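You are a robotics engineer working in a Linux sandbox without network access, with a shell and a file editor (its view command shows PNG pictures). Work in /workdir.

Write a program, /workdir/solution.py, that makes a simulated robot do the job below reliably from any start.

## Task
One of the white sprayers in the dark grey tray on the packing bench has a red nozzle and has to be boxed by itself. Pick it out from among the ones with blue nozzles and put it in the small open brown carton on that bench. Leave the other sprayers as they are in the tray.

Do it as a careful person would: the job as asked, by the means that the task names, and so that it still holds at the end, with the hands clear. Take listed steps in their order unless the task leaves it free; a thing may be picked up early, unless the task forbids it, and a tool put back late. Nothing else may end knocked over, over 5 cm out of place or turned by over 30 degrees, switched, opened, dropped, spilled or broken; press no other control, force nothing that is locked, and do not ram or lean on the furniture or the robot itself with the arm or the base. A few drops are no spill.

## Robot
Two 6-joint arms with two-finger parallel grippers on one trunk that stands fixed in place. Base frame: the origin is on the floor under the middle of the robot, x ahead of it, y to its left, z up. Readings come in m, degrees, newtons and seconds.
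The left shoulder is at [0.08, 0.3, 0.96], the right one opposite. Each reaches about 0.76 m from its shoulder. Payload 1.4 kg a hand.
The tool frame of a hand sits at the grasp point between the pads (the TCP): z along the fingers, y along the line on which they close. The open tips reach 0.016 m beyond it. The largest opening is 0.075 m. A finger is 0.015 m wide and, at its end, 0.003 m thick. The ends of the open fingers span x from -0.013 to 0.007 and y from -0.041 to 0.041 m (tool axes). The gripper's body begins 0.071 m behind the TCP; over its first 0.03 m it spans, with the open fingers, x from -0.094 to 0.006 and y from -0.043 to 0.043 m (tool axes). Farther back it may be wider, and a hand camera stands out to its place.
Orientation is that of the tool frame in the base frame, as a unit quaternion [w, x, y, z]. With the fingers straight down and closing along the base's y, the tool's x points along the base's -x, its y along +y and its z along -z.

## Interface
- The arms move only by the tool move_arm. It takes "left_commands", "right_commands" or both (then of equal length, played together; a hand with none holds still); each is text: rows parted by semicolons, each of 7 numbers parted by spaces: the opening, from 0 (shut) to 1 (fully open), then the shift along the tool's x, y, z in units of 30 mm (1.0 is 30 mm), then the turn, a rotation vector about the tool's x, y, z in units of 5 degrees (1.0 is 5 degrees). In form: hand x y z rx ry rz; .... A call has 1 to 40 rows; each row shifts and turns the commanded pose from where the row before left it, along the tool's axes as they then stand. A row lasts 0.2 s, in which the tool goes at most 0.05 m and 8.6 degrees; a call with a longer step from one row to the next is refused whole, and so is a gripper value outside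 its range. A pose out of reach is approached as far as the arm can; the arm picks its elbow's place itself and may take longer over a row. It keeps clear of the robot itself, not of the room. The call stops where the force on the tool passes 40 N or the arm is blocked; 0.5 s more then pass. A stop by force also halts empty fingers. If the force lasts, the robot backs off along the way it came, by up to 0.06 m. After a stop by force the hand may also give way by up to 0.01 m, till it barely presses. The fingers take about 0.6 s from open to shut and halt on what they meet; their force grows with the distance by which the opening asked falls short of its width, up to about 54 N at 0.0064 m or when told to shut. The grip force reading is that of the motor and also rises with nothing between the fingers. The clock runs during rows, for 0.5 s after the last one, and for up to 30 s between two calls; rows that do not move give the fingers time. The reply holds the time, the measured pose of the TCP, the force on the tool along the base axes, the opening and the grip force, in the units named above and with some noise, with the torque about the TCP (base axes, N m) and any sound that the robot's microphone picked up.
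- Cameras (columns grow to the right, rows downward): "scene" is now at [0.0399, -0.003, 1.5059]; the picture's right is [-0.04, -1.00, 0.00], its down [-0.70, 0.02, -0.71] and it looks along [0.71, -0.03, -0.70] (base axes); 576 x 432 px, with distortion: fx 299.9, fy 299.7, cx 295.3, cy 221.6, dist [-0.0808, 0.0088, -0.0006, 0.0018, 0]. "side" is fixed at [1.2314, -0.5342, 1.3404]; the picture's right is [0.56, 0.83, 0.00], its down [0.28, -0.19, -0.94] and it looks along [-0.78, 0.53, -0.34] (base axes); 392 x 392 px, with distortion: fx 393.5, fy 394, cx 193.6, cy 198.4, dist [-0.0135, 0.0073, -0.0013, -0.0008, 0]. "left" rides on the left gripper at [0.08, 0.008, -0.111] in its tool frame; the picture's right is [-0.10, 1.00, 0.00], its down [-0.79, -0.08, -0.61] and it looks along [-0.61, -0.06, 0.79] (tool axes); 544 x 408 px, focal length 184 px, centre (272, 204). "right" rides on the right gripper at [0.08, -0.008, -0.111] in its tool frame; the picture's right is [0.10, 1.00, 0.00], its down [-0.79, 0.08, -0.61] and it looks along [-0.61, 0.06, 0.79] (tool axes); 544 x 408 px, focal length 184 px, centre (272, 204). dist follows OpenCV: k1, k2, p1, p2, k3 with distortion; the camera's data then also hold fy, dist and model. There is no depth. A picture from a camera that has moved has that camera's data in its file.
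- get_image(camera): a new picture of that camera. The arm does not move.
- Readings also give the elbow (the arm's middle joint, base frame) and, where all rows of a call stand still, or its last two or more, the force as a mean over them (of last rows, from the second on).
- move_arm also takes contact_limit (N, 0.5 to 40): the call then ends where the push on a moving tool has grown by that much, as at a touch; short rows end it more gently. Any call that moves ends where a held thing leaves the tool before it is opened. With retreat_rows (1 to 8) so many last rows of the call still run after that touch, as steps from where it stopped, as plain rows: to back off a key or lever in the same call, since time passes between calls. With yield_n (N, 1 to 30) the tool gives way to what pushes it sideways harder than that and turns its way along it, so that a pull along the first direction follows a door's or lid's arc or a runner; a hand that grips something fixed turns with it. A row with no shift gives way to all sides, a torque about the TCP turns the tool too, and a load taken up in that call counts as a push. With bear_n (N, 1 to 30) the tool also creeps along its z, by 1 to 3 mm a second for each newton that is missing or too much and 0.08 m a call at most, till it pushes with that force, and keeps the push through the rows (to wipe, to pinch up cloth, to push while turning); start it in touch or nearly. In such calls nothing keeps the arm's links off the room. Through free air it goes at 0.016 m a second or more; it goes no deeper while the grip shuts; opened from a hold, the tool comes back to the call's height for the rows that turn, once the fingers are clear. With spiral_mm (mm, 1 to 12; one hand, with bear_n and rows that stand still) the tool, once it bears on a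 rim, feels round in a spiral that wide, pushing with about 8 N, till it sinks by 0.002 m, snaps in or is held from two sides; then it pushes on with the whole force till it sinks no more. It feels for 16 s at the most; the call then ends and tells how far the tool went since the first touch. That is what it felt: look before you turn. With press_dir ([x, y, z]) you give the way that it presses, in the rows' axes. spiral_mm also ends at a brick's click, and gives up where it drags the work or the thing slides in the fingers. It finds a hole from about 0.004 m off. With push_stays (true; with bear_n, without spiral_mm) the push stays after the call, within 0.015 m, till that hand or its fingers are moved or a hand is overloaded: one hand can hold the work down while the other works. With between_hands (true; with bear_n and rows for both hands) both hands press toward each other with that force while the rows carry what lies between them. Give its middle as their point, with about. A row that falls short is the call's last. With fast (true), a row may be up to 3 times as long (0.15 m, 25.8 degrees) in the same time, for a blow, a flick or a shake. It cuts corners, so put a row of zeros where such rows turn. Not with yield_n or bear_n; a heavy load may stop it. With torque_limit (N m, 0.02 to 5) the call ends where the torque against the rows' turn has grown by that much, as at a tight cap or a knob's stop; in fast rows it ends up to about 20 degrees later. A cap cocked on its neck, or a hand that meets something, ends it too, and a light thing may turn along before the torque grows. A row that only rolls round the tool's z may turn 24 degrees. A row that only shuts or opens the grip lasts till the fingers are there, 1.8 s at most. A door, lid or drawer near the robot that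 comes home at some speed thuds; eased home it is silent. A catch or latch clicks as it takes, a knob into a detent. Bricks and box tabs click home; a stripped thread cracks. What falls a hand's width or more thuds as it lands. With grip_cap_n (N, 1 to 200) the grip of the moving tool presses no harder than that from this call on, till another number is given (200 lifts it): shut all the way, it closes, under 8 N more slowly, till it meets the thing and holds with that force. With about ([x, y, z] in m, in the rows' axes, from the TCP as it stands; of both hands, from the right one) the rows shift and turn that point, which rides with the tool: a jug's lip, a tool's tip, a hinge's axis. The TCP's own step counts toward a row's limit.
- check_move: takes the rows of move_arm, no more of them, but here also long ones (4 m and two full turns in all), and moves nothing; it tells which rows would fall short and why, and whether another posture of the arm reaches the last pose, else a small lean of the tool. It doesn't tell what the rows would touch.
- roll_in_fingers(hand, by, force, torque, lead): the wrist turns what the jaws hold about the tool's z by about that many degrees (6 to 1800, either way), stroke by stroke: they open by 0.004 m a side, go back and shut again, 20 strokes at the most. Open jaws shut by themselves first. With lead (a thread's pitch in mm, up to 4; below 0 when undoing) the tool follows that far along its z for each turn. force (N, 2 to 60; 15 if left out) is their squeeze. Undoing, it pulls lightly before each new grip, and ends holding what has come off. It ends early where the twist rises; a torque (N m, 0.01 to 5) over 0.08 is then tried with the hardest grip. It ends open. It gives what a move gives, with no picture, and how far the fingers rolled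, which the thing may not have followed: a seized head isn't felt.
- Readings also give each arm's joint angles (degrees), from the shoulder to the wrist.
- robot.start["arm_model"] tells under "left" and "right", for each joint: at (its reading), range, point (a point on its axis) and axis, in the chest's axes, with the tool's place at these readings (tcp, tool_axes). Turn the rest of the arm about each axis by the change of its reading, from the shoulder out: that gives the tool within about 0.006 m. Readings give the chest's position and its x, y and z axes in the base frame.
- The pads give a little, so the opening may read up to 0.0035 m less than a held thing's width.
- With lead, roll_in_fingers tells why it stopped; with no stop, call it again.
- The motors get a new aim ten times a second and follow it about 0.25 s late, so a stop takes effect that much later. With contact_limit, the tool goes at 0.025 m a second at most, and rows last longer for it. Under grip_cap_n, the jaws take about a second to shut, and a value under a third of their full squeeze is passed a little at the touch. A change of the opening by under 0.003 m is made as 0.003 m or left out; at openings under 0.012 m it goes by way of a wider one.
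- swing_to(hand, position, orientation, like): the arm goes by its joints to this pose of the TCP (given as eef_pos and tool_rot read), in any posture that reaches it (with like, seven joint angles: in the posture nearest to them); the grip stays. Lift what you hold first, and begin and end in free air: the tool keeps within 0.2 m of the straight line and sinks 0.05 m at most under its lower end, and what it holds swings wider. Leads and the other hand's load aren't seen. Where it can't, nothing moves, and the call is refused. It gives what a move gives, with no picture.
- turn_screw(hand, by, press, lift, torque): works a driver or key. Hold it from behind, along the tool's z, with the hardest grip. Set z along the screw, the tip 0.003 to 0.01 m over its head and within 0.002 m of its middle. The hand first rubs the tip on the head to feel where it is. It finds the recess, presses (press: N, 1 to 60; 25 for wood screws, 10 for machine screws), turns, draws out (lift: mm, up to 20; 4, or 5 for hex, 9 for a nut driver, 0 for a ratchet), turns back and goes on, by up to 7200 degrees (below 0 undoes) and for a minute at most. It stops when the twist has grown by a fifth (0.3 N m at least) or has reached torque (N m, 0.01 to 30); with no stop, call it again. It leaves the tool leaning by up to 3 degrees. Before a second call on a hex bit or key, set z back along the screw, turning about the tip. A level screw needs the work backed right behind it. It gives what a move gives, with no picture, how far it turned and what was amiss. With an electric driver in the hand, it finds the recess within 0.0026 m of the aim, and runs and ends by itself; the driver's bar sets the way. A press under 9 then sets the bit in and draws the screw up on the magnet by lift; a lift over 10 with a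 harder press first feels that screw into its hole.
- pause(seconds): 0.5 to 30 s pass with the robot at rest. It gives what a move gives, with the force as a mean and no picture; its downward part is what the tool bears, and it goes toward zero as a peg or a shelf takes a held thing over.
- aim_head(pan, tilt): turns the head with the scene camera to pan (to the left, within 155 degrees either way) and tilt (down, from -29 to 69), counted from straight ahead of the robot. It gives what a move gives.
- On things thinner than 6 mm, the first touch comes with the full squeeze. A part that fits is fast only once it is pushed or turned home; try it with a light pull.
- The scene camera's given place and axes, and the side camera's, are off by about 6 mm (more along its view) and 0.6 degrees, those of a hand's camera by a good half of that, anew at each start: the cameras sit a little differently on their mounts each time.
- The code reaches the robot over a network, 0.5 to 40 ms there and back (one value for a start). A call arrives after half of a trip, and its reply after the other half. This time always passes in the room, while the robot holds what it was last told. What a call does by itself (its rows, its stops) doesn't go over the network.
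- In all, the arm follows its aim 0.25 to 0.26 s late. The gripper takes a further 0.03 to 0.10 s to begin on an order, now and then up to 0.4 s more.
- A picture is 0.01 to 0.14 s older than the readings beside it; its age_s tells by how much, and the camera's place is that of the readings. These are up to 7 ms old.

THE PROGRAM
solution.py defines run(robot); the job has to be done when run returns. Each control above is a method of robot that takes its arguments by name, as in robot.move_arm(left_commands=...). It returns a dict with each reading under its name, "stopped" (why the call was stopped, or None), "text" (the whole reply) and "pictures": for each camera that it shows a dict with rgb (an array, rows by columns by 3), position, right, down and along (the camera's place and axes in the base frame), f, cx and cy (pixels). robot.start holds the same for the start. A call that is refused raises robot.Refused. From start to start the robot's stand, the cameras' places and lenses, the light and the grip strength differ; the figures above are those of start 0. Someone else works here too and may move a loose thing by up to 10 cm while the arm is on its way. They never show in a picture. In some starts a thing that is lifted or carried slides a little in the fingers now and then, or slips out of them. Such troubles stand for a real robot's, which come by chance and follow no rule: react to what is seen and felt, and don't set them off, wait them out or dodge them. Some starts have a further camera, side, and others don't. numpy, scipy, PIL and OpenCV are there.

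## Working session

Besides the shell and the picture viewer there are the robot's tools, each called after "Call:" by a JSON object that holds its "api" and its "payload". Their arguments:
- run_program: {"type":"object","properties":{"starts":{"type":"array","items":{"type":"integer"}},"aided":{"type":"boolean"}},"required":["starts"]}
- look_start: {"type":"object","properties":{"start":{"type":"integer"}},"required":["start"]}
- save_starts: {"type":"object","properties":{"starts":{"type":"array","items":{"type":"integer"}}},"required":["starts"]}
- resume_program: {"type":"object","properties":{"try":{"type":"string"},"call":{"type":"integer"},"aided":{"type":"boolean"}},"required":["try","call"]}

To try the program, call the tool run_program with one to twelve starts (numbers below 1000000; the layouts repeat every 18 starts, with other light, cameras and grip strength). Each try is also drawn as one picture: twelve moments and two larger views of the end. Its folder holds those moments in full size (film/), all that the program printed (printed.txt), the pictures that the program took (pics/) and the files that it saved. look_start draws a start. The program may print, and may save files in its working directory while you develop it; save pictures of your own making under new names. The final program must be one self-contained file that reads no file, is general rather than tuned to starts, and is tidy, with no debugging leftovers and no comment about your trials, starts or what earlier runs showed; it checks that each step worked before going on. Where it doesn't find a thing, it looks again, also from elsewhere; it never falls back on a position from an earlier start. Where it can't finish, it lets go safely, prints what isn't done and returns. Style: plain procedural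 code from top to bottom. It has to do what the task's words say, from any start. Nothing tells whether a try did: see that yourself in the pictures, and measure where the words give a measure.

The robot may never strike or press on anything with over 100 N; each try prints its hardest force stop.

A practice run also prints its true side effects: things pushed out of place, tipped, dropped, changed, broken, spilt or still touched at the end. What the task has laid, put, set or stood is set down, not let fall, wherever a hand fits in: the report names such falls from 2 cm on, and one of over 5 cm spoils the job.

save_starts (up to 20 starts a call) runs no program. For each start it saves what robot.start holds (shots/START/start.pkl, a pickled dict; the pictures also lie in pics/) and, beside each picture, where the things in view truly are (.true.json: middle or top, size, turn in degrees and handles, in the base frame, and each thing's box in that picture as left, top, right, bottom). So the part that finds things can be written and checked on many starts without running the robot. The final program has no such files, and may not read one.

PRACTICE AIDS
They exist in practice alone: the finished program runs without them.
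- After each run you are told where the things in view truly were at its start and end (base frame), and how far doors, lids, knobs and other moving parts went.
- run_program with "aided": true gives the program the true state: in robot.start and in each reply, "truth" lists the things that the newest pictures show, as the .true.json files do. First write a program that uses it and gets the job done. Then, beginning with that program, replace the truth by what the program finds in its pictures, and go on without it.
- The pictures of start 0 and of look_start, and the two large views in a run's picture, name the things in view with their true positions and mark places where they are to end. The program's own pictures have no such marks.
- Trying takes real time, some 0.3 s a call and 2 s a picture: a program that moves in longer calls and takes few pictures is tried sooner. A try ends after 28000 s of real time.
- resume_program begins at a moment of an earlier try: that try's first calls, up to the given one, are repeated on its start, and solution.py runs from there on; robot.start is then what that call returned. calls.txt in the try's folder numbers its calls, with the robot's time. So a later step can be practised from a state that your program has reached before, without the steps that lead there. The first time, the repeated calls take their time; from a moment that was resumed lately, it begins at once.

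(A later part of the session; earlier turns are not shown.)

```bash
cd /workdir; python3 -c "
import pickle,json,glob
for s in range(18):
    d=pickle.load(open(f'shots/{s}/start.pkl','rb'))
    T={}
    for f in glob.glob(f'shots/{s}/pics/*.true.json'):
        for t in json.load(open(f))['things']:
            T[(t['name'],tuple(t.get('centre',t.get('top',[]))))]=t
    p=d['pictures']['scene']
    print(s,d['head pan, tilt'],p['position'],p['f'],p['rgb'].shape,list(d['pictures']),d['left_eef_pos'],d['chest position'])
    for k,t in sorted(T.items()):
        if k[0] not in('trigger sprayer','sprayer trigger'): print('    ',{a:b for a,b in t.items() if a not in ('box','moves','shut_open','handles','tilt')})
"
```

```text
0 [-2.0, 44.4] [ 0.0399 -0.003   1.5059] 299.9 (432, 576, 3) ['scene', 'right', 'left', 'side'] [0.3063, 0.3019, 0.8851] [-0.0001, -0.0001, 0.9601]
     {'name': 'grey lane tray', 'centre': [0.64, 0.33, 0.894], 'size': [0.41, 0.21, 0.028], 'yaw': -90.0, 'foot_top_z': [0.88, 0.908]}
     {'name': 'red tipped sprayer', 'centre': [0.571, 0.258, 0.954], 'size': [0.188, 0.029, 0.14], 'yaw': -88.0, 'foot_top_z': [0.884, 1.024]}
     {'name': 'small carton near flap', 'centre': [0.504, -0.11, 0.974], 'axis': [0.0, -1.0, 0.0], 'pivot': [0.528, -0.11, 1.032], 'now': 158.0}
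     {'name': 'small carton right flap', 'centre': [0.66, -0.301, 0.969], 'axis': [1.0, 0.0, 0.0], 'pivot': [0.66, -0.277, 1.027], 'now': 158.0}
1 [16.4, 41.4] [0.0388 0.025  1.5103] 277.3 (432, 576, 3) ['scene', 'right', 'left', 'side'] [0.3068, 0.3012, 0.8851] [-0.0, -0.0, 0.9601]
     {'name': 'grey lane tray', 'centre': [0.59, 0.33, 0.894], 'size': [0.41, 0.21, 0.028], 'yaw': -90.0, 'foot_top_z': [0.88, 0.908]}
     {'name': 'red tipped sprayer', 'centre': [0.521, 0.258, 0.954], 'size': [0.188, 0.029, 0.14], 'yaw': -88.0, 'foot_top_z': [0.884, 1.024]}
     {'name': 'small carton near flap', 'centre': [0.454, -0.11, 0.974], 'axis': [0.0, -1.0, 0.0], 'pivot': [0.478, -0.11, 1.032], 'now': 158.0}
     {'name': 'small carton right flap', 'centre': [0.61, -0.301, 0.969], 'axis': [1.0, 0.0, 0.0], 'pivot': [0.61, -0.277, 1.027], 'now': 158.0}
     {'name': 'small open carton', 'top': [0.61, -0.11, 0.886], 'size': [0.314, 0.244], 'yaw': -90.0}
2 [4.5, 51.8] [0.0326 0.0062 1.4951] 319.5 (432, 576, 3) ['scene', 'right', 'left', 'side'] [0.3072, 0.2996, 0.8854] [0.0001, 0.0001, 0.96]
     {'name': 'grey lane tray', 'centre': [0.64, 0.28, 0.894], 'size': [0.41, 0.21, 0.028], 'yaw': -90.0, 'foot_top_z': [0.88, 0.908]}
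     {'name': 'red tipped sprayer', 'centre': [0.571, 0.208, 0.954], 'size': [0.188, 0.029, 0.14], 'yaw': -88.0, 'foot_top_z': [0.884, 1.024]}
     {'name': 'small carton near flap', 'centre': [0.504, -0.16, 0.974], 'axis': [0.0, -1.0, 0.0], 'pivot': [0.528, -0.16, 1.032], 'now': 158.0}
     {'name': 'small carton right flap', 'centre': [0.66, -0.351, 0.969], 'axis': [1.0, 0.0, 0.0], 'pivot': [0.66, -0.327, 1.027], 'now': 158.0}
     {'name': 'small open carton', 'top': [0.66, -0.16, 0.886], 'size': [0.314, 0.244], 'yaw': -90.0}
3 [5.6, 39.0] [0.0438 0.0088 1.5141] 289.1 (432, 576, 3) ['scene', 'right', 'left', 'side'] [0.3055, 0.3, 0.8848] [-0.0, -0.0001, 0.9599]
     {'name': 'grey lane tray', 'centre': [0.64, 0.33, 0.894], 'size': [0.41, 0.21, 0.028], 'yaw': -90.0, 'foot_top_z': [0.88, 0.908]}
     {'name': 'red tipped sprayer', 'centre': [0.571, 0.258, 0.954], 'size': [0.188, 0.029, 0.14], 'yaw': -88.0, 'foot_top_z': [0.884, 1.024]}
     {'name': 'small carton near flap', 'centre': [0.504, -0.11, 0.974], 'axis': [0.0, -1.0, 0.0], 'pivot': [0.528, -0.11, 1.032], 'now': 158.0}
     {'name': 'small carton right flap', 'centre': [0.66, -0.301, 0.969], 'axis': [1.0, 0.0, 0.0], 'pivot': [0.66, -0.277, 1.027], 'now': 158.0}
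4 [12.2, 44.5] [0.038  0.0183 1.5057] 303.3 (432, 576, 3) ['scene', 'right', 'left', 'side'] [0.3043, 0.2999, 0.8839] [-0.0, -0.0, 0.9601]
     {'name': 'grey lane tray', 'centre': [0.59, 0.33, 0.894], 'size': [0.41, 0.21, 0.028], 'yaw': -90.0, 'foot_top_z': [0.88, 0.908]}
     {'name': 'red tipped sprayer', 'centre': [0.521, 0.258, 0.954], 'size': [0.188, 0.029, 0.14], 'yaw': -88.0, 'foot_top_z': [0.884, 1.024]}
     {'name': 'small carton near flap', 'centre': [0.454, -0.11, 0.974], 'axis': [0.0, -1.0, 0.0], 'pivot': [0.478, -0.11, 1.032], 'now': 158.0}
     {'name': 'small carton right flap', 'centre': [0.61, -0.301, 0.969], 'axis': [1.0, 0.0, 0.0], 'pivot': [0.61, -0.277, 1.027], 'now': 158.0}
5 [6.4, 31.6] [0.0482 0.0106 1.5261] 264.8 (432, 576, 3) ['scene', 'right', 'left', 'side'] [0.305, 0.3021, 0.8882] [0.0001, 0.0001, 0.96]
     {'name': 'grey lane tray', 'centre': [0.64, 0.28, 0.894], 'size': [0.41, 0.21, 0.028], 'yaw': -90.0, 'foot_top_z': [0.88, 0.908]}
     {'name': 'red tipped sprayer', 'centre': [0.571, 0.208, 0.954], 'size': [0.188, 0.029, 0.14], 'yaw': -88.0, 'foot_top_z': [0.884, 1.024]}
     {'name': 'small carton near flap', 'centre': [0.504, -0.16, 0.974], 'axis': [0.0, -1.0, 0.0], 'pivot': [0.528, -0.16, 1.032], 'now': 158.0}
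     {'name': 'small carton right flap', 'centre': [0.66, -0.351, 0.969], 'axis': [1.0, 0.0, 0.0], 'pivot': [0.66, -0.327, 1.027], 'now': 158.0}
     {'name': 'small open carton', 'centre': [0.66, -0.16, 0.955], 'size': [0.33, 0.26, 0.15], 'yaw': -90.0, 'foot_top_z': [0.88, 1.03]}
6 [-2.3, 49.8] [ 0.0349 -0.0032  1.4979] 271.6 (432, 576, 3) ['scene', 'right', 'left', 'side'] [0.3046, 0.298, 0.8854] [-0.0, 0.0, 0.9599]
     {'name': 'grey lane tray', 'centre': [0.64, 0.33, 0.894], 'size': [0.41, 0.21, 0.028], 'yaw': -90.0, 'foot_top_z': [0.88, 0.908]}
     {'name': 'red tipped sprayer', 'centre': [0.571, 0.258, 0.954], 'size': [0.188, 0.029, 0.14], 'yaw': -88.0, 'foot_top_z': [0.884, 1.024]}
     {'name': 'small carton near flap', 'centre': [0.504, -0.11, 0.974], 'axis': [0.0, -1.0, 0.0], 'pivot': [0.528, -0.11, 1.032], 'now': 158.0}
     {'name': 'small carton right flap', 'centre': [0.66, -0.301, 0.969], 'axis': [1.0, 0.0, 0.0], 'pivot': [0.66, -0.277, 1.027], 'now': 158.0}
7 [-5.2, 48.6] [ 0.0357 -0.0074  1.4996] 271.5 (432, 576, 3) ['scene', 'right', 'left', 'side'] [0.3067, 0.3001, 0.8844] [-0.0, 0.0001, 0.96]
     {'name': 'grey lane tray', 'centre': [0.59, 0.33, 0.894], 'size': [0.41, 0.21, 0.028], 'yaw': -90.0, 'foot_top_z': [0.88, 0.908]}
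     {'name': 'red tipped sprayer', 'centre': [0.521, 0.258, 0.954], 'size': [0.188, 0.029, 0.14], 'yaw': -88.0, 'foot_top_z': [0.884, 1.024]}
     {'name': 'small carton near flap', 'centre': [0.454, -0.11, 0.974], 'axis': [0.0, -1.0, 0.0], 'pivot': [0.478, -0.11, 1.032], 'now': 158.0}
     {'name': 'small carton right flap', 'centre': [0.61, -0.301, 0.969], 'axis': [1.0, 0.0, 0.0], 'pivot': [0.61, -0.277, 1.027], 'now': 158.0}
8 [0.1, 39.2] [4.4000e-02 2.0000e-04 1.5138e+00] 330.7 (432, 576, 3) ['scene', 'right', 'left', 'side'] [0.3061, 0.298, 0.8852] [-0.0, -0.0, 0.9601]
     {'name': 'grey lane tray', 'centre': [0.64, 0.28, 0.894], 'size': [0.41, 0.21, 0.028], 'yaw': -90.0, 'foot_top_z': [0.88, 0.908]}
     {'name': 'red tipped sprayer', 'centre': [0.571, 0.208, 0.954], 'size': [0.188, 0.029, 0.14], 'yaw': -88.0, 'foot_top_z': [0.884, 1.024]}
     {'name': 'small carton near flap', 'centre': [0.504, -0.16, 0.974], 'axis': [0.0, -1.0, 0.0], 'pivot': [0.528, -0.16, 1.032], 'now': 158.0}
     {'name': 'small carton right flap', 'centre': [0.66, -0.351, 0.969], 'axis': [1.0, 0.0, 0.0], 'pivot': [0.66, -0.327, 1.027], 'now': 158.0}
     {'name': 'small open carton', 'centre': [0.66, -0.16, 0.955], 'size': [0.33, 0.26, 0.15], 'yaw': -90.0, 'foot_top_z': [0.88, 1.03]}
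9 [7.7, 49.8] [0.0343 0.0109 1.498 ] 283.1 (432, 576, 3) ['scene', 'right', 'left', 'side'] [0.306, 0.2994, 0.8851] [0.0002, 0.0, 0.96]
     {'name': 'grey lane tray', 'centre': [0.64, 0.33, 0.894], 'size': [0.41, 0.21, 0.028], 'yaw': -90.0, 'foot_top_z': [0.88, 0.908]}
     {'name': 'red tipped sprayer', 'centre': [0.571, 0.258, 0.954], 'size': [0.188, 0.029, 0.14], 'yaw': -88.0, 'foot_top_z': [0.884, 1.024]}
     {'name': 'small carton near flap', 'centre': [0.504, -0.11, 0.974], 'axis': [0.0, -1.0, 0.0], 'pivot': [0.528, -0.11, 1.032], 'now': 158.0}
     {'name': 'small carton right flap', 'centre': [0.66, -0.301, 0.969], 'axis': [1.0, 0.0, 0.0], 'pivot': [0.66, -0.277, 1.027], 'now': 158.0}
     {'name': 'small open carton', 'top': [0.66, -0.11, 0.886], 'size': [0.314, 0.244], 'yaw': -90.0}
10 [-0.5, 42.9] [ 4.1300e-02 -7.0000e-04  1.5081e+00] 294.0 (432, 576, 3) ['scene', 'right', 'left', 'side'] [0.3016, 0.3025, 0.8883] [-0.0001, -0.0001, 0.9599]
     {'name': 'grey lane tray', 'centre': [0.59, 0.33, 0.894], 'size': [0.41, 0.21, 0.028], 'yaw': -90.0, 'foot_top_z': [0.88, 0.908]}
     {'name': 'red tipped sprayer', 'centre': [0.521, 0.258, 0.954], 'size': [0.188, 0.029, 0.14], 'yaw': -88.0, 'foot_top_z': [0.884, 1.024]}
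     {'name': 'small carton near flap', 'centre': [0.454, -0.11, 0.974], 'axis': [0.0, -1.0, 0.0], 'pivot': [0.478, -0.11, 1.032], 'now': 158.0}
     {'name': 'small carton right flap', 'centre': [0.61, -0.301, 0.969], 'axis': [1.0, 0.0, 0.0], 'pivot': [0.61, -0.277, 1.027], 'now': 158.0}
11 [-7.9, 43.2] [ 0.0402 -0.012   1.5076] 267.6 (432, 576, 3) ['scene', 'right', 'left', 'side'] [0.302, 0.3012, 0.8878] [0.0001, -0.0002, 0.96]
     {'name': 'grey lane tray', 'centre': [0.64, 0.28, 0.894], 'size': [0.41, 0.21, 0.028], 'yaw': -90.0, 'foot_top_z': [0.88, 0.908]}
     {'name': 'red tipped sprayer', 'centre': [0.571, 0.208, 0.954], 'size': [0.188, 0.029, 0.14], 'yaw': -88.0, 'foot_top_z': [0.884, 1.024]}
     {'name': 'small carton near flap', 'centre': [0.504, -0.16, 0.974], 'axis': [0.0, -1.0, 0.0], 'pivot': [0.528, -0.16, 1.032], 'now': 158.0}
     {'name': 'small carton right flap', 'centre': [0.66, -0.351, 0.969], 'axis': [1.0, 0.0, 0.0], 'pivot': [0.66, -0.327, 1.027], 'now': 158.0}
     {'name': 'small open carton', 'centre': [0.66, -0.16, 0.955], 'size': [0.33, 0.26, 0.15], 'yaw': -90.0, 'foot_top_z': [0.88, 1.03]}
12 [14.4, 36.5] [0.043  0.0229 1.5181] 285.4 (432, 576, 3) ['scene', 'right', 'left', 'side'] [0.3058, 0.3007, 0.8851] [0.0001, -0.0, 0.96]
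     {'name': 'grey lane tray', 'centre': [0.59, 0.33, 0.894], 'size': [0.41, 0.21, 0.028], 'yaw': -90.0, 'foot_top_z': [0.88, 0.908]}
     {'name': 'red tipped sprayer', 'centre': [0.521, 0.258, 0.954], 'size': [0.188, 0.029, 0.14], 'yaw': -88.0, 'foot_top_z': [0.884, 1.024]}
     {'name': 'small carton near flap', 'centre': [0.454, -0.11, 0.974], 'axis': [0.0, -1.0, 0.0], 'pivot': [0.478, -0.11, 1.032], 'now': 158.0}
     {'name': 'small carton right flap', 'centre': [0.61, -0.301, 0.969], 'axis': [1.0, 0.0, 0.0], 'pivot': [0.61, -0.277, 1.027], 'now': 158.0}
     {'name': 'small open carton', 'top': [0.61, -0.11, 0.886], 'size': [0.314, 0.244], 'yaw': -90.0}
13 [6.8, 47.1] [0.037  0.01   1.5018] 332.5 (432, 576, 3) ['scene', 'right', 'left', 'side'] [0.3056, 0.3002, 0.8851] [-0.0001, 0.0, 0.96]
     {'name': 'grey lane tray', 'centre': [0.64, 0.28, 0.894], 'size': [0.41, 0.21, 0.028], 'yaw': -90.0, 'foot_top_z': [0.88, 0.908]}
     {'name': 'red tipped sprayer', 'centre': [0.571, 0.208, 0.954], 'size': [0.188, 0.029, 0.14], 'yaw': -88.0, 'foot_top_z': [0.884, 1.024]}
     {'name': 'small carton near flap', 'centre': [0.504, -0.16, 0.974], 'axis': [0.0, -1.0, 0.0], 'pivot': [0.528, -0.16, 1.032], 'now': 158.0}
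     {'name': 'small carton right flap', 'centre': [0.66, -0.351, 0.969], 'axis': [1.0, 0.0, 0.0], 'pivot': [0.66, -0.327, 1.027], 'now': 158.0}
     {'name': 'small open carton', 'centre': [0.66, -0.16, 0.955], 'size': [0.33, 0.26, 0.15], 'yaw': -90.0, 'foot_top_z': [0.88, 1.03]}
14 [3.1, 37.0] [0.0455 0.005  1.5174] 339.0 (432, 576, 3) ['scene', 'right', 'left', 'side'] [0.308, 0.3027, 0.8848] [0.0, 0.0001, 0.96]
     {'name': 'grey lane tray', 'centre': [0.59, 0.33, 0.894], 'size': [0.41, 0.21, 0.028], 'yaw': -90.0, 'foot_top_z': [0.88, 0.908]}
     {'name': 'red tipped sprayer', 'centre': [0.521, 0.258, 0.954], 'size': [0.188, 0.029, 0.14], 'yaw': -88.0, 'foot_top_z': [0.884, 1.024]}
     {'name': 'small carton near flap', 'centre': [0.454, -0.11, 0.974], 'axis': [0.0, -1.0, 0.0], 'pivot': [0.478, -0.11, 1.032], 'now': 158.0}
     {'name': 'small carton right flap', 'centre': [0.61, -0.301, 0.969], 'axis': [1.0, 0.0, 0.0], 'pivot': [0.61, -0.277, 1.027], 'now': 158.0}
15 [-4.8, 36.5] [ 0.0456 -0.0078  1.5181] 285.5 (432, 576, 3) ['scene', 'right', 'left', 'side'] [0.3067, 0.2994, 0.8847] [-0.0001, -0.0002, 0.96]
     {'name': 'grey lane tray', 'centre': [0.64, 0.28, 0.894], 'size': [0.41, 0.21, 0.028], 'yaw': -90.0, 'foot_top_z': [0.88, 0.908]}
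     {'name': 'red tipped sprayer', 'centre': [0.571, 0.208, 0.954], 'size': [0.188, 0.029, 0.14], 'yaw': -88.0, 'foot_top_z': [0.884, 1.024]}
     {'name': 'small carton near flap', 'centre': [0.504, -0.16, 0.974], 'axis': [0.0, -1.0, 0.0], 'pivot': [0.528, -0.16, 1.032], 'now': 158.0}
     {'name': 'small carton right flap', 'centre': [0.66, -0.351, 0.969], 'axis': [1.0, 0.0, 0.0], 'pivot': [0.66, -0.327, 1.027], 'now': 158.0}
     {'name': 'small open carton', 'centre': [0.66, -0.16, 0.955], 'size': [0.33, 0.26, 0.15], 'yaw': -90.0, 'foot_top_z': [0.88, 1.03]}
16 [11.7, 54.0] [0.029  0.0156 1.4922] 279.2 (432, 576, 3) ['scene', 'right', 'left', 'side'] [0.3055, 0.3024, 0.8848] [-0.0001, 0.0001, 0.9599]
     {'name': 'grey lane tray', 'centre': [0.64, 0.28, 0.894], 'size': [0.41, 0.21, 0.028], 'yaw': -90.0, 'foot_top_z': [0.88, 0.908]}
     {'name': 'red tipped sprayer', 'centre': [0.571, 0.208, 0.954], 'size': [0.188, 0.029, 0.14], 'yaw': -88.0, 'foot_top_z': [0.884, 1.024]}
     {'name': 'small carton near flap', 'centre': [0.504, -0.16, 0.974], 'axis': [0.0, -1.0, 0.0], 'pivot': [0.528, -0.16, 1.032], 'now': 158.0}
     {'name': 'small carton right flap', 'centre': [0.66, -0.351, 0.969], 'axis': [1.0, 0.0, 0.0], 'pivot': [0.66, -0.327, 1.027], 'now': 158.0}
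     {'name': 'small open carton', 'centre': [0.66, -0.16, 0.955], 'size': [0.33, 0.26, 0.15], 'yaw': -90.0, 'foot_top_z': [0.88, 1.03]}
17 [6.4, 38.5] [0.044  0.0101 1.5149] 296.1 (432, 576, 3) ['scene', 'right', 'left', 'side'] [0.3058, 0.3026, 0.885] [-0.0, -0.0, 0.9598]
     {'name': 'grey lane tray', 'centre': [0.64, 0.28, 0.894], 'size': [0.41, 0.21, 0.028], 'yaw': -90.0, 'foot_top_z': [0.88, 0.908]}
     {'name': 'red tipped sprayer', 'centre': [0.571, 0.208, 0.954], 'size': [0.188, 0.029, 0.14], 'yaw': -88.0, 'foot_top_z': [0.884, 1.024]}
     {'name': 'small carton near flap', 'centre': [0.504, -0.16, 0.974], 'axis': [0.0, -1.0, 0.0], 'pivot': [0.528, -0.16, 1.032], 'now': 158.0}
     {'name': 'small carton right flap', 'centre': [0.66, -0.351, 0.969], 'axis': [1.0, 0.0, 0.0], 'pivot': [0.66, -0.327, 1.027], 'now': 158.0}
     {'name': 'small open carton', 'centre': [0.66, -0.16, 0.955], 'size': [0.33, 0.26, 0.15], 'yaw': -90.0, 'foot_top_z': [0.88, 1.03]}
```

```bash
cd /workdir; python3 -c "
import pickle,numpy as np,json
from PIL import Image
W=Image.new('RGB',(1600,1100))
for i,s in enumerate([14,8]):
    d=pickle.load(open(f'shots/{s}/start.pkl','rb'))
    t=[t for t in json.load(open(f'shots/{s}/pics/000_scene.true.json'))['things'] if t['name'].startswith('red')][0]
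    b=t['box']; cx,cy=b[2]-50,b[3]-35
    im=Image.fromarray(d['pictures']['scene']['rgb']).crop((cx-80,cy-55,cx+80,cy+55)).resize((800,550),Image.BICUBIC)
    W.paste(im,(800*i,0))
for i,s in enumerate([1,2]):
    d=pickle.load(open(f'shots/{s}/start.pkl','rb'))
    W.paste(Image.fromarray(d['pictures']['side']['rgb']).resize((550,550),Image.BICUBIC),(800*i,550))
W.save('v/z.png')
W=Image.new('RGB',(392*5,392*2))
for i in range(10):
    d=pickle.load(open(f'shots/{i+3}/start.pkl','rb'))
    W.paste(Image.fromarray(d['pictures']['side']['rgb']),(392*(i%5),392*(i//5)))
W.save('v/side.png')
"
```

```text
(no output)
```

View /workdir/v/z.png

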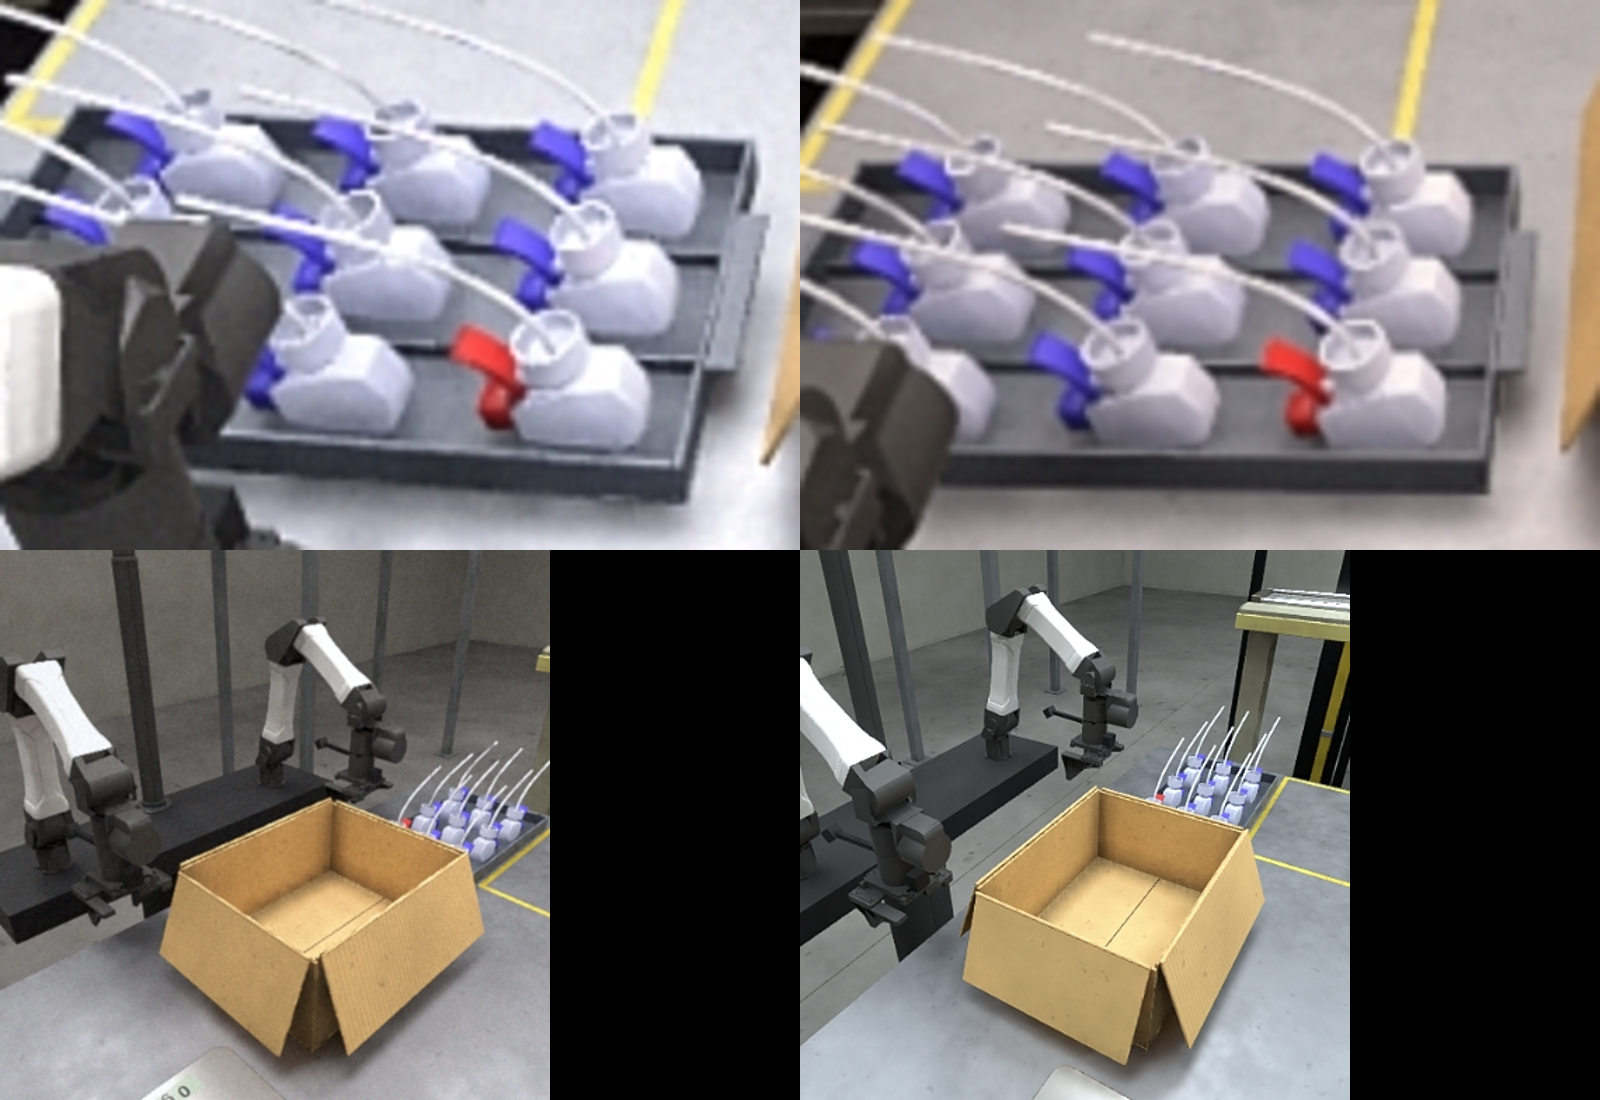

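View /workdir/v/side.png

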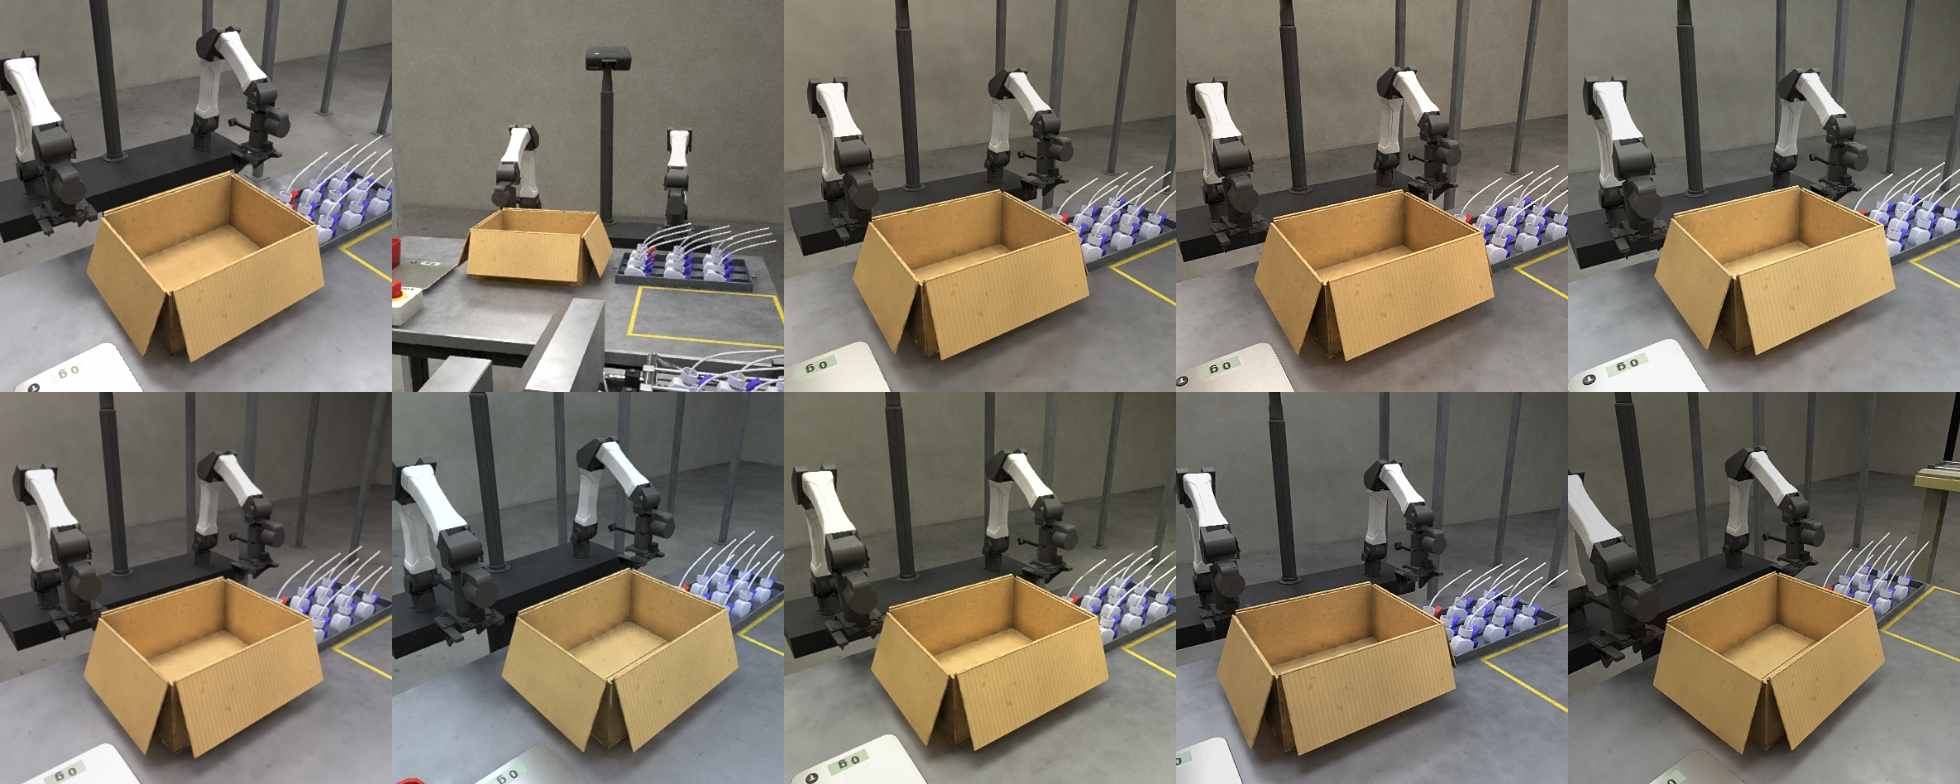

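```bash
mkdir -p /workdir/dev && cd /workdir/dev && cat > lib0.py <<'EOF'
import numpy as np, cv2, pickle, time
from scipy.spatial.transform import Rotation as Rot
from scipy.optimize import least_squares
np.set_printoptions(precision=4, suppress=True, linewidth=160)

def unit(v):
    v = np.asarray(v, float); return v/np.linalg.norm(v)
def q2R(q): return Rot.from_quat([q[1],q[2],q[3],q[0]]).as_matrix()
def R2q(R):
    x,y,z,w = Rot.from_matrix(R).as_quat(); return [w,x,y,z]
def rv(v): return Rot.from_rotvec(v).as_matrix()
def pose(rep, hand): return np.array(rep[hand+'_eef_pos'],float), q2R(rep[hand+'_tool_rot'])
def frame(z, x):
    z=unit(z); x=unit(np.asarray(x,float)-z*np.dot(x,z)); return np.column_stack([x,np.cross(z,x),z])
IDX=[0,1,3,4,5,6]
def fk(start, hand, q, pts=False):
    m=start['arm_model'][hand]; c=np.array(start['chest position'])
    R=np.eye(3); t=np.zeros(3); P=[]
    for k,i in enumerate(IDX):
        p=np.array(m['point'][i]); P.append(R@p+t+c)
        Ri=rv(unit(m['axis'][i])*np.radians(q[k]-m['at'][i]))
        t=t+R@(p-Ri@p); R=R@Ri
    out=(R@np.array(m['tcp'])+t+c, R@np.array(m['tool_axes']).T)
    return out+(P,) if pts else out
def ik(start, hand, p, R, q0=None):
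    m=start['arm_model'][hand]; rg=np.array(m['range'])[IDX]
    q0=np.array(m['at'])[IDX] if q0 is None else np.clip(q0,rg[:,0]+.1,rg[:,1]-.1)
    def f(q):
        a,B=fk(start,hand,q); return np.r_[(a-p)*5,Rot.from_matrix(B@R.T).as_rotvec()]
    r=least_squares(f,q0,bounds=(rg[:,0],rg[:,1]),x_scale=30)
    return r.x, np.linalg.norm(r.fun)
def rows(p0,R0,p1,R1,op,step=0.03,deg=6.,hold=0):
    w=Rot.from_matrix(R0.T@R1).as_rotvec()
    n=int(max(1,np.ceil(np.linalg.norm(p1-p0)/step),np.ceil(np.degrees(np.linalg.norm(w))/deg)))
    out=[]
    for i in range(n):
        Ri=R0@rv(w*i/n); d=Ri.T@(p1-p0)/n
        out.append([op,*(d/0.03),*(np.degrees(w)/n/5)])
    out+= [[op,0,0,0,0,0,0]]*hold
    return out
def txt(r): return '; '.join(' '.join(f'{v:.4f}' for v in a) for a in r)
class Arm:
    def __init__(s,robot,hand):
        s.r=robot; s.h=hand; s.p,s.R=pose(robot.start,hand); s.op=1.; s.rep=robot.start
    def go(s,p=None,R=None,op=None,step=0.03,deg=6.,hold=0,**kw):
        p=s.p if p is None else np.array(p,float); R=s.R if R is None else R
        if op is not None: s.op=op
        rr=rows(s.p,s.R,p,R,s.op,step,deg,hold)
        for i in range(0,len(rr),40):
            s.rep=s.r.move_arm(**{s.h+'_commands':txt(rr[i:i+40])},**kw)
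        s.p,s.R=p,R
        a,B=pose(s.rep,s.h)
        print('go',p,'err',a-p,np.degrees(Rot.from_matrix(B@R.T).as_rotvec()).round(1),'q',s.rep[s.h+'_joint angles'],'F',s.rep[s.h+'_wrist_force'],'w',s.rep[s.h+'_gripper_width'],s.rep[s.h+'_finger_force'],'stop',s.rep['stopped'],'t',s.rep['time_s'],list(s.rep.get('pictures',{})))
        return s.rep
def tool(tilt,az,roll):
    # tilt from straight down toward azimuth az; roll 0 = camera toward the robot, +90 = camera to the left
    t,a=np.radians(tilt),np.radians(az)
    z=np.array([np.sin(t)*np.cos(a),np.sin(t)*np.sin(a),-np.cos(t)])
    x=np.array([-np.cos(t)*np.cos(a),-np.cos(t)*np.sin(a),-np.sin(t)])
    return frame(z,x)@rv([0,0,np.radians(roll)])
EOF
cat > e1.py <<'EOF'
def run(robot):
    log=[]
    def shot(*cams):
        for c in cams:
            r=robot.get_image(camera=c); log.append((c,r))
    L=Arm(robot,'left')
    print(L.go(L.p+[0,0,0.1])['text'])
    for i in range(3): L.go(hold=2)
    L.go([0.33,0.3,1.1],tool(30,0,0))
    L.go([0.42,0.25,1.1],tool(50,0,90))
    r=robot.get_image(camera='left'); print(r['text'], list(r))
    shot('left','scene','side')
    L.go([0.44,0.22,1.0],tool(65,0,90)); shot('left','scene','side')
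    L.go([0.47,0.20,0.97],tool(70,0,90)); shot('left')
    L.go([0.47,0.28,1.0],tool(70,0,90)); shot('left')
    L.go([0.5,0.2,1.1],tool(45,0,90)); shot('left')
    L.go([0.56,0.17,1.07],tool(40,0,90)); shot('left','scene','side')
    L.go([0.42,0.25,1.1],tool(50,0,90))
    L.go([0.42,0.25,1.1],tool(50,0,0));shot('left','scene','side')
    L.go([0.42,0.25,1.1],tool(50,0,-90));shot('left','scene','side')
    L.go([0.46,0.28,1.0],tool(70,0,-80));shot('left','scene','side')
    L.go([0.46,0.28,1.15],tool(70,0,-80))
    L.go([0.5,0.0,1.2],tool(90,-35,-90));shot('left','scene','side')
    L.go([0.5,0.0,1.2],tool(90,-35,0));shot('left','scene','side')
    print(robot.check_move(left_commands='1 0 0 10 0 0 0')['text'])
    pickle.dump(log,open('log.pkl','wb'))
EOF
python3 -c "
exec(open('lib0.py').read())
st=pickle.load(open('../shots/0/start.pkl','rb'))
print(tool(0,0,90))
for p,R in [([0.33,0.3,1.1],tool(30,0,0)),([0.42,0.25,1.1],tool(50,0,90)),([0.44,0.22,1.0],tool(65,0,90)),([0.47,0.20,0.97],tool(70,0,90)),([0.5,0.2,1.1],tool(45,0,90)),([0.56,0.17,1.07],tool(40,0,90)),([0.46,0.28,1.0],tool(70,0,-80)),([0.5,0.0,1.2],tool(90,-35,-90)),([0.5,0.0,1.2],tool(90,-35,0))]:
    print(p,ik(st,'left',np.array(p),R))
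"; cat lib0.py e1.py > ../solution.py
```

```text
[[-0.  1.  0.]
 [ 1.  0.  0.]
 [ 0.  0. -1.]]
[0.33, 0.3, 1.1] (array([ -0.0285, -12.6428,  89.9313,  72.7058,  89.99  ,  -0.023 ]), np.float64(2.1688914013950143e-15))
[0.42, 0.25, 1.1] (array([ 21.9725, -15.9569, 109.9955,  38.0955, 106.6608, -75.4595]), np.float64(1.546470775820583e-09))
[0.44, 0.22, 1.0] (array([ 28.3739, -10.7756, 141.5506, -12.8579, 115.5171, -77.1407]), np.float64(3.6887752753057804e-10))
[0.47, 0.2, 0.97] (array([ 29.5477,   3.4002, 142.2022, -32.9042, 117.6125, -79.0264]), np.float64(2.352032940853295e-10))
[0.5, 0.2, 1.1] (array([ 24.044 ,   7.8618,  84.3221,  45.4074, 106.7491, -72.4891]), np.float64(3.462159758522566e-10))
[0.56, 0.17, 1.07] (array([ 23.856 ,  27.0549,  62.7313,  52.7053, 105.0728, -71.2838]), np.float64(6.642496054022769e-15))
[0.46, 0.28, 1.0] (array([ -5.4454, -12.9827, 147.2064, -24.1459,  84.8888,  78.133 ]), np.float64(3.900289281029077e-09))
[0.5, 0.0, 1.2] (array([ 27.0962,   5.3405, 103.628 , -18.9742,  82.1013,  89.9996]), np.float64(2.069848268126907e-11))
[0.5, 0.0, 1.2] (array([33.9385,  4.5483, 94.4855, -9.0395, 88.9439, -0.0003]), np.float64(6.709769124009587e-13))
```

Call:
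{"api": "run_program", "payload": {"starts": [0], "aided": true}}

```text
start 0: the program ran to its end; ended at 34 s after 47 calls; force stops 0; side effects: none; picture: runs/002_start0/film.png
truly, at the start (base frame, m): red tipped sprayer middle [0.571, 0.258, 0.954], turned -88.0 degrees; trigger sprayer middle [0.575, 0.371, 0.954], turned -92.0 degrees; sprayer trigger middle [0.574, 0.342, 0.921], turned to -0.0 degrees (shut 0.0, open 20.0); sprayer trigger middle [0.572, 0.229, 0.921], turned to -0.0 degrees (shut 0.0, open 20.0); small carton near flap middle [0.504, -0.11, 0.974], turned to 158.0 degrees (shut -90.0, open 158.0); trigger sprayer middle [0.575, 0.484, 0.954], turned -92.0 degrees; sprayer trigger middle [0.574, 0.455, 0.921], turned to -0.0 degrees (shut 0.0, open 20.0); trigger sprayer middle [0.639, 0.371, 0.954], turned -89.0 degrees; grey lane tray middle [0.64, 0.33, 0.894], turned -90.0 degrees; sprayer trigger middle [0.64, 0.342, 0.921], turned to -0.0 degrees (shut 0.0, open 20.0); sprayer trigger middle [0.64, 0.229, 0.921], turned to -0.0 degrees (shut 0.0, open 20.0); trigger sprayer middle [0.639, 0.258, 0.954], turned -89.0 degrees; trigger sprayer middle [0.639, 0.484, 0.954], turned -89.0 degrees; small carton right flap middle [0.66, -0.301, 0.969], turned to 158.0 degrees (shut -90.0, open 158.0); sprayer trigger middle [0.64, 0.455, 0.921], turned to -0.0 degrees (shut 0.0, open 20.0); trigger sprayer middle [0.708, 0.371, 0.954], turned -91.0 degrees
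truly, at the end (base frame, m): red tipped sprayer middle [0.571, 0.258, 0.954], turned -88.0 degrees; small carton near flap middle [0.504, -0.11, 0.974], turned to 158.0 degrees (shut -90.0, open 158.0); small carton left flap middle [0.66, 0.081, 0.969], turned to 158.0 degrees (shut -90.0, open 158.0); small open carton middle [0.66, -0.11, 0.955], turned -90.0 degrees; small carton right flap middle [0.66, -0.301, 0.969], turned to 158.0 degrees (shut -90.0, open 158.0); trigger sprayer middle [0.639, 0.258, 0.954], turned -89.0 degrees; small carton far flap middle [0.816, -0.11, 0.974], turned to 158.0 degrees (shut -90.0, open 158.0); trigger sprayer middle [0.708, 0.258, 0.954], turned -91.0 degrees; sprayer trigger middle [0.707, 0.229, 0.921], turned to -0.0 degrees (shut 0.0, open 20.0); trigger sprayer middle [0.575, 0.371, 0.954], turned -92.0 degrees; sprayer trigger middle [0.574, 0.342, 0.921], turned to -0.0 degrees (shut 0.0, open 20.0); trigger sprayer middle [0.639, 0.371, 0.954], turned -89.0 degrees
truly, parts that move: sprayer trigger turns from 0 (shut) to 20 (open) degrees: -0 at the start, -0 to -0 on the way, -0 at the end; sprayer trigger turns from 0 (shut) to 20 (open) degrees: -0 at the start, -0 to -0 on the way, -0 at the end; small carton near flap turns from -90 (shut) to 158 (open) degrees: 158 at the start, 158 to 158 on the way, 158 at the end; sprayer trigger turns from 0 (shut) to 20 (open) degrees: -0 at the start, -0 to -0 on the way, -0 at the end; sprayer trigger turns from 0 (shut) to 20 (open) degrees: -0 at the start, -0 to -0 on the way, -0 at the end; sprayer trigger turns from 0 (shut) to 20 (open) degrees: -0 at the start, -0 to -0 on the way, -0 at the end; small carton right flap turns from -90 (shut) to 158 (open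) degrees: 158 at the start, 158 to 158 on the way, 158 at the end; sprayer trigger turns from 0 (shut) to 20 (open) degrees: -0 at the start, -0 to -0 on the way, -0 at the end
[]
go [0.33 0.3  1.1 ] err [-0.0017  0.0003 -0.0035] [0.4 1.2 0.1] q [0.3, -12.2, 0.0, 90.0, 73.4, 90.5, 0.1] F [2.5, 1.5, 1.0] w 0.0749 0.0 stop None t 6.2 []
go [0.42 0.25 1.1 ] err [ 0.0004  0.0018 -0.0024] [0.2 0.5 0.4] q [21.8, -15.6, 0.0, 110.0, 38.3, 106.9, -75.3] F [-0.5, 2.1, -1.0] w 0.0749 0.0 stop None t 9.9 []
taken ['stopped', 'text', 'taken', 'truth', 'pictures']
go [0.44 0.22 1.  ] err [-0.0013  0.0005  0.0019] [-0.8  0.  -0. ] q [28.2, -11.6, 0.0, 141.6, -12.2, 115.0, -76.6] F [0.5, 0.7, 3.0] w 0.0749 0.0 stop None t 11.3 []
go [0.47 0.2  0.97] err [-0.0012  0.0007  0.0015] [-0.6  0.1 -0.2] q [29.3, 2.5, 0.0, 142.4, -32.1, 117.0, -78.6] F [-1.2, 0.6, 2.1] w 0.0749 0.1 stop None t 12.3 []
go [0.47 0.28 1.  ] err [ 0.0019 -0.0006  0.0022] [-0.5 -0.4  0. ] q [14.1, -8.2, 0.0, 145.0, -26.7, 103.3, -84.7] F [3.2, -1.7, -1.1] w 0.0749 0.0 stop None t 13.5 []
go [0.5 0.2 1.1] err [-0.0013  0.0024  0.0009] [-0.3 -0.3 -0. ] q [23.8, 7.1, 0.0, 85.2, 44.9, 106.4, -72.7] F [-6.6, 3.4, -4.8] w 0.0749 0.0 stop None t 15.0 []
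go [0.56 0.17 1.07] err [-0.0008  0.0032  0.0035] [ 0.2 -0.4  0.3] q [23.7, 26.4, 0.0, 63.1, 52.6, 105.4, -71.4] F [-1.7, 0.4, -1.2] w 0.0749 0.0 stop None t 16.1 []
go [0.42 0.25 1.1 ] err [ 0.0022 -0.0017  0.0032] [-0.3  0.1  0. ] q [22.0, -15.3, 0.0, 108.7, 38.7, 106.6, -75.2] F [1.4, -1.6, 3.6] w 0.0749 0.2 stop None t 17.9 []
go [0.42 0.25 1.1 ] err [-0.0002 -0.0004 -0.001 ] [0.4 0.1 0. ] q [11.1, -11.5, 0.0, 99.3, 42.9, 98.7, 7.0] F [-1.5, -0.3, -2.8] w 0.0749 0.1 stop None t 21.4 []
go [0.42 0.25 1.1 ] err [ 0.001  -0.0006 -0.0007] [ 0.3  0.4 -0.1] q [1.7, -19.8, 0.0, 112.8, 37.5, 91.4, 90.8] F [3.0, -0.3, 3.9] w 0.0749 0.0 stop None t 25.0 []
go [0.46 0.28 1.  ] err [ 0.0004 -0.0024  0.0029] [-0.5 -0.2  0.3] q [-4.8, -13.4, 0.0, 146.9, -23.6, 85.5, 78.8] F [-0.8, -1.8, 1.6] w 0.0749 0.1 stop None t 26.4 []
go [0.46 0.28 1.15] err [ 0.0012 -0.0012 -0.0035] [-0.4  0.1  0.3] q [-5.1, -20.4, 0.0, 117.7, 12.7, 85.3, 78.7] F [-1.6, 0.7, -2.5] w 0.0749 0.0 stop None t 28.0 []
go [0.5 0.  1.2] err [ 0.0006  0.0037 -0.0023] [0.5 0.6 0.6] q [26.8, 4.9, 0.0, 103.9, -18.0, 82.5, 89.9] F [-5.9, 4.1, -3.2] w 0.0749 0.0 stop None t 30.5 []
go [0.5 0.  1.2] err [ 0.0022 -0.     -0.0054] [ 0.1  0.7 -0.3] q [33.6, 5.0, 0.0, 94.6, -9.0, 88.3, 0.2] F [0.5, 0.2, -0.9] w 0.0749 0.1 stop None t 34.1 []
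left hand would fall short: row 1 (row 1: the arm is stretched; short by 0.141 m and 0.0 degrees; no clear posture reaches the last pose from here)
```

```bash
cd /workdir/runs/002_start0; ls . pics film; head -32 printed.txt; cat calls.txt | cut -c1-150 | head -20
```

```text
.:
calls.txt
film
film.png
log.pkl
pics
printed.txt
solution.py

film:
00_0s.png
01_6s.png
02_10s.png
03_11s.png
04_16s.png
05_21s.png
06_21s.png
07_25s.png
08_26s.png
09_31s.png
10_34s.png
11_34s.png

pics:
000_left.json
000_left.png
000_right.json
000_right.png
000_scene.json
000_scene.png
000_side.json
000_side.png
008_left.json
008_left.png
009_left.json
009_left.png
010_scene.json
010_scene.png
011_side.json
011_side.png
013_left.json
013_left.png
014_scene.json
014_scene.png
015_side.json
015_side.png
017_left.json
017_left.png
019_left.json
019_left.png
021_left.json
021_left.png
023_left.json
023_left.png
024_scene.json
024_scene.png
025_side.json
025_side.png
029_left.json
029_left.png
030_scene.json
030_scene.png
031_side.json
031_side.png
033_left.json
033_left.png
034_scene.json
034_scene.png
035_side.json
035_side.png
037_left.json
037_left.png
038_scene.json
038_scene.png
039_side.json
039_side.png
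042_left.json
042_left.png
043_scene.json
043_scene.png
044_side.json
044_side.png
046_left.json
046_left.png
047_scene.json
047_scene.png
048_side.json
048_side.png
go [0.3063 0.3019 0.9851] err [-0.0003 -0.0002 -0.0041] [ 0.   0.8 -0.1] q [-0.2, 4.4, 0.0, 99.8, 76.4, 90.2, -0.4] F [-0.7, 0.5, -2.3] w 0.0749 0.1 stop None t 1.3 []
time_s: 1.3
left_eef_pos: [0.306, 0.3017, 0.981]
left_tool_rot: [-0.005, 0.002, 1.0, 0.002]
left_wrist_force: [-0.7, 0.5, -2.3]
left_moment: [0.02, -0.02, 0.0]
left_gripper_width: 0.0749
left_finger_force: 0.1
left_joint angles: [-0.2, 4.4, 0.0, 99.8, 76.4, 90.2, -0.4]
left_elbow: [0.1, 0.2998, 1.223]
right_eef_pos: [0.3065, -0.2999, 0.8847]
right_tool_rot: [0.002, -0.005, 1.0, -0.004]
right_wrist_force: [0.2, 0.0, 0.3]
right_moment: [0.01, -0.01, 0.02]
right_gripper_width: 0.0749
right_finger_force: 0.1
right_joint angles: [0.3, 7.9, 0.0, 118.3, 53.6, 90.4, -0.3]
right_elbow: [0.1158, -0.3, 1.2209]
left joints allow a turn about the tool's z of: [120.0, -120.0]
chest position: [-0.0001, -0.0001, 0.9601]
chest axes: [[1.0, 0.0, 0.0], [0.0, 1.0, 0.0], [0.0, 0.0, 1.0]]
head pan, tilt: [-2.0, 44.4]
go [0.3063 0.3019 0.9851] err [-0.0001 -0.0002 -0.0041] [ 0.   0.8 -0.1] q [-0.2, 4.5, 0.0, 99.8, 76.3, 90.2, -0.4] F [-0.9, 0.5, -1.9] w 0.0749 0.1 stop None t 2.5 []
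go [0.3063 0.3019 0.9851] err [-0.0001 -0.0002 -0.004 ] [ 0.   0.8 -0.1] q [-0.2, 4.4, 0.0, 99.8, 76.3, 90.2, -0.4] F [-0.1, 0.2, -2.1] w 0.0749 0.0 stop None t 3.6 []
go [0.3063 0.3019 0.9851] err [ 0.     -0.0002 -0.0039] [ 0.   0.8 -0.1] q [-0.2, 4.4, 0.0, 99.8, 76.3, 90.2, -0.4] F [1.0, 0.5, -2.2] w 0.0749 0.1 stop None t 4.7 []
go [0.33 0.3  1.1 ] err [-0.0017  0.0003 -0.0035] [0.4 1.2 0.1] q [0.3, -12.2, 0.0, 90.0, 73.4, 90.5, 0.1] F [2.5, 1.5, 1.0] w 0.0749 0.0 stop None t 6.2 []
go [0.42 0.25 1.1 ] err [ 0.0004  0.0018 -0.0024] [0.2 0.5 0.4] q [21.8, -15.6, 0.0, 110.0, 38.3, 106.9, -75.3] F [-0.5, 2.1, -1.0] w 0.0749 0.0 stop None t 9.9 []
taken ['stopped', 'text', 'taken', 'truth', 'pictures']
go [0.44 0.22 1.  ] err [-0.0013  0.0005  0.0019] [-0.8  0.  -0. ] q [28.2, -11.6, 0.0, 141.6, -12.2, 115.0, -76.6] F [0.5, 0.7, 3.0] w 0.0749 0.0 stop None t 11.3 []
go [0.47 0.2  0.97] err [-0.0012  0.0007  0.0015] [-0.6  0.1 -0.2] q [29.3, 2.5, 0.0, 142.4, -32.1, 117.0, -78.6] F [-1.2, 0.6, 2.1] w 0.0749 0.1 stop None t 12.3 []
go [0.47 0.28 1.  ] err [ 0.0019 -0.0006  0.0022] [-0.5 -0.4  0. ] q [14.1, -8.2, 0.0, 145.0, -26.7, 103.3, -84.7] F [3.2, -1.7, -1.1] w 0.0749 0.0 stop None t 13.5 []
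go [0.5 0.2 1.1] err [-0.0013  0.0024  0.0009] [-0.3 -0.3 -0. ] q [23.8, 7.1, 0.0, 85.2, 44.9, 106.4, -72.7] F [-6.6, 3.4, -4.8] w 0.0749 0.0 stop None t 15.0 []
1 1.3 s move_arm
2 2.5 s move_arm
3 3.6 s move_arm
4 4.7 s move_arm
5 6.2 s move_arm
6 9.9 s move_arm
7 10.0 s get_image
8 10.0 s get_image
9 10.0 s get_image
10 10.0 s get_image
11 11.3 s move_arm
12 11.3 s get_image
13 11.4 s get_image
14 11.4 s get_image
15 12.3 s move_arm
16 12.3 s get_image
17 13.5 s move_arm
18 13.5 s get_image
19 15.0 s move_arm
20 15.0 s get_image
```

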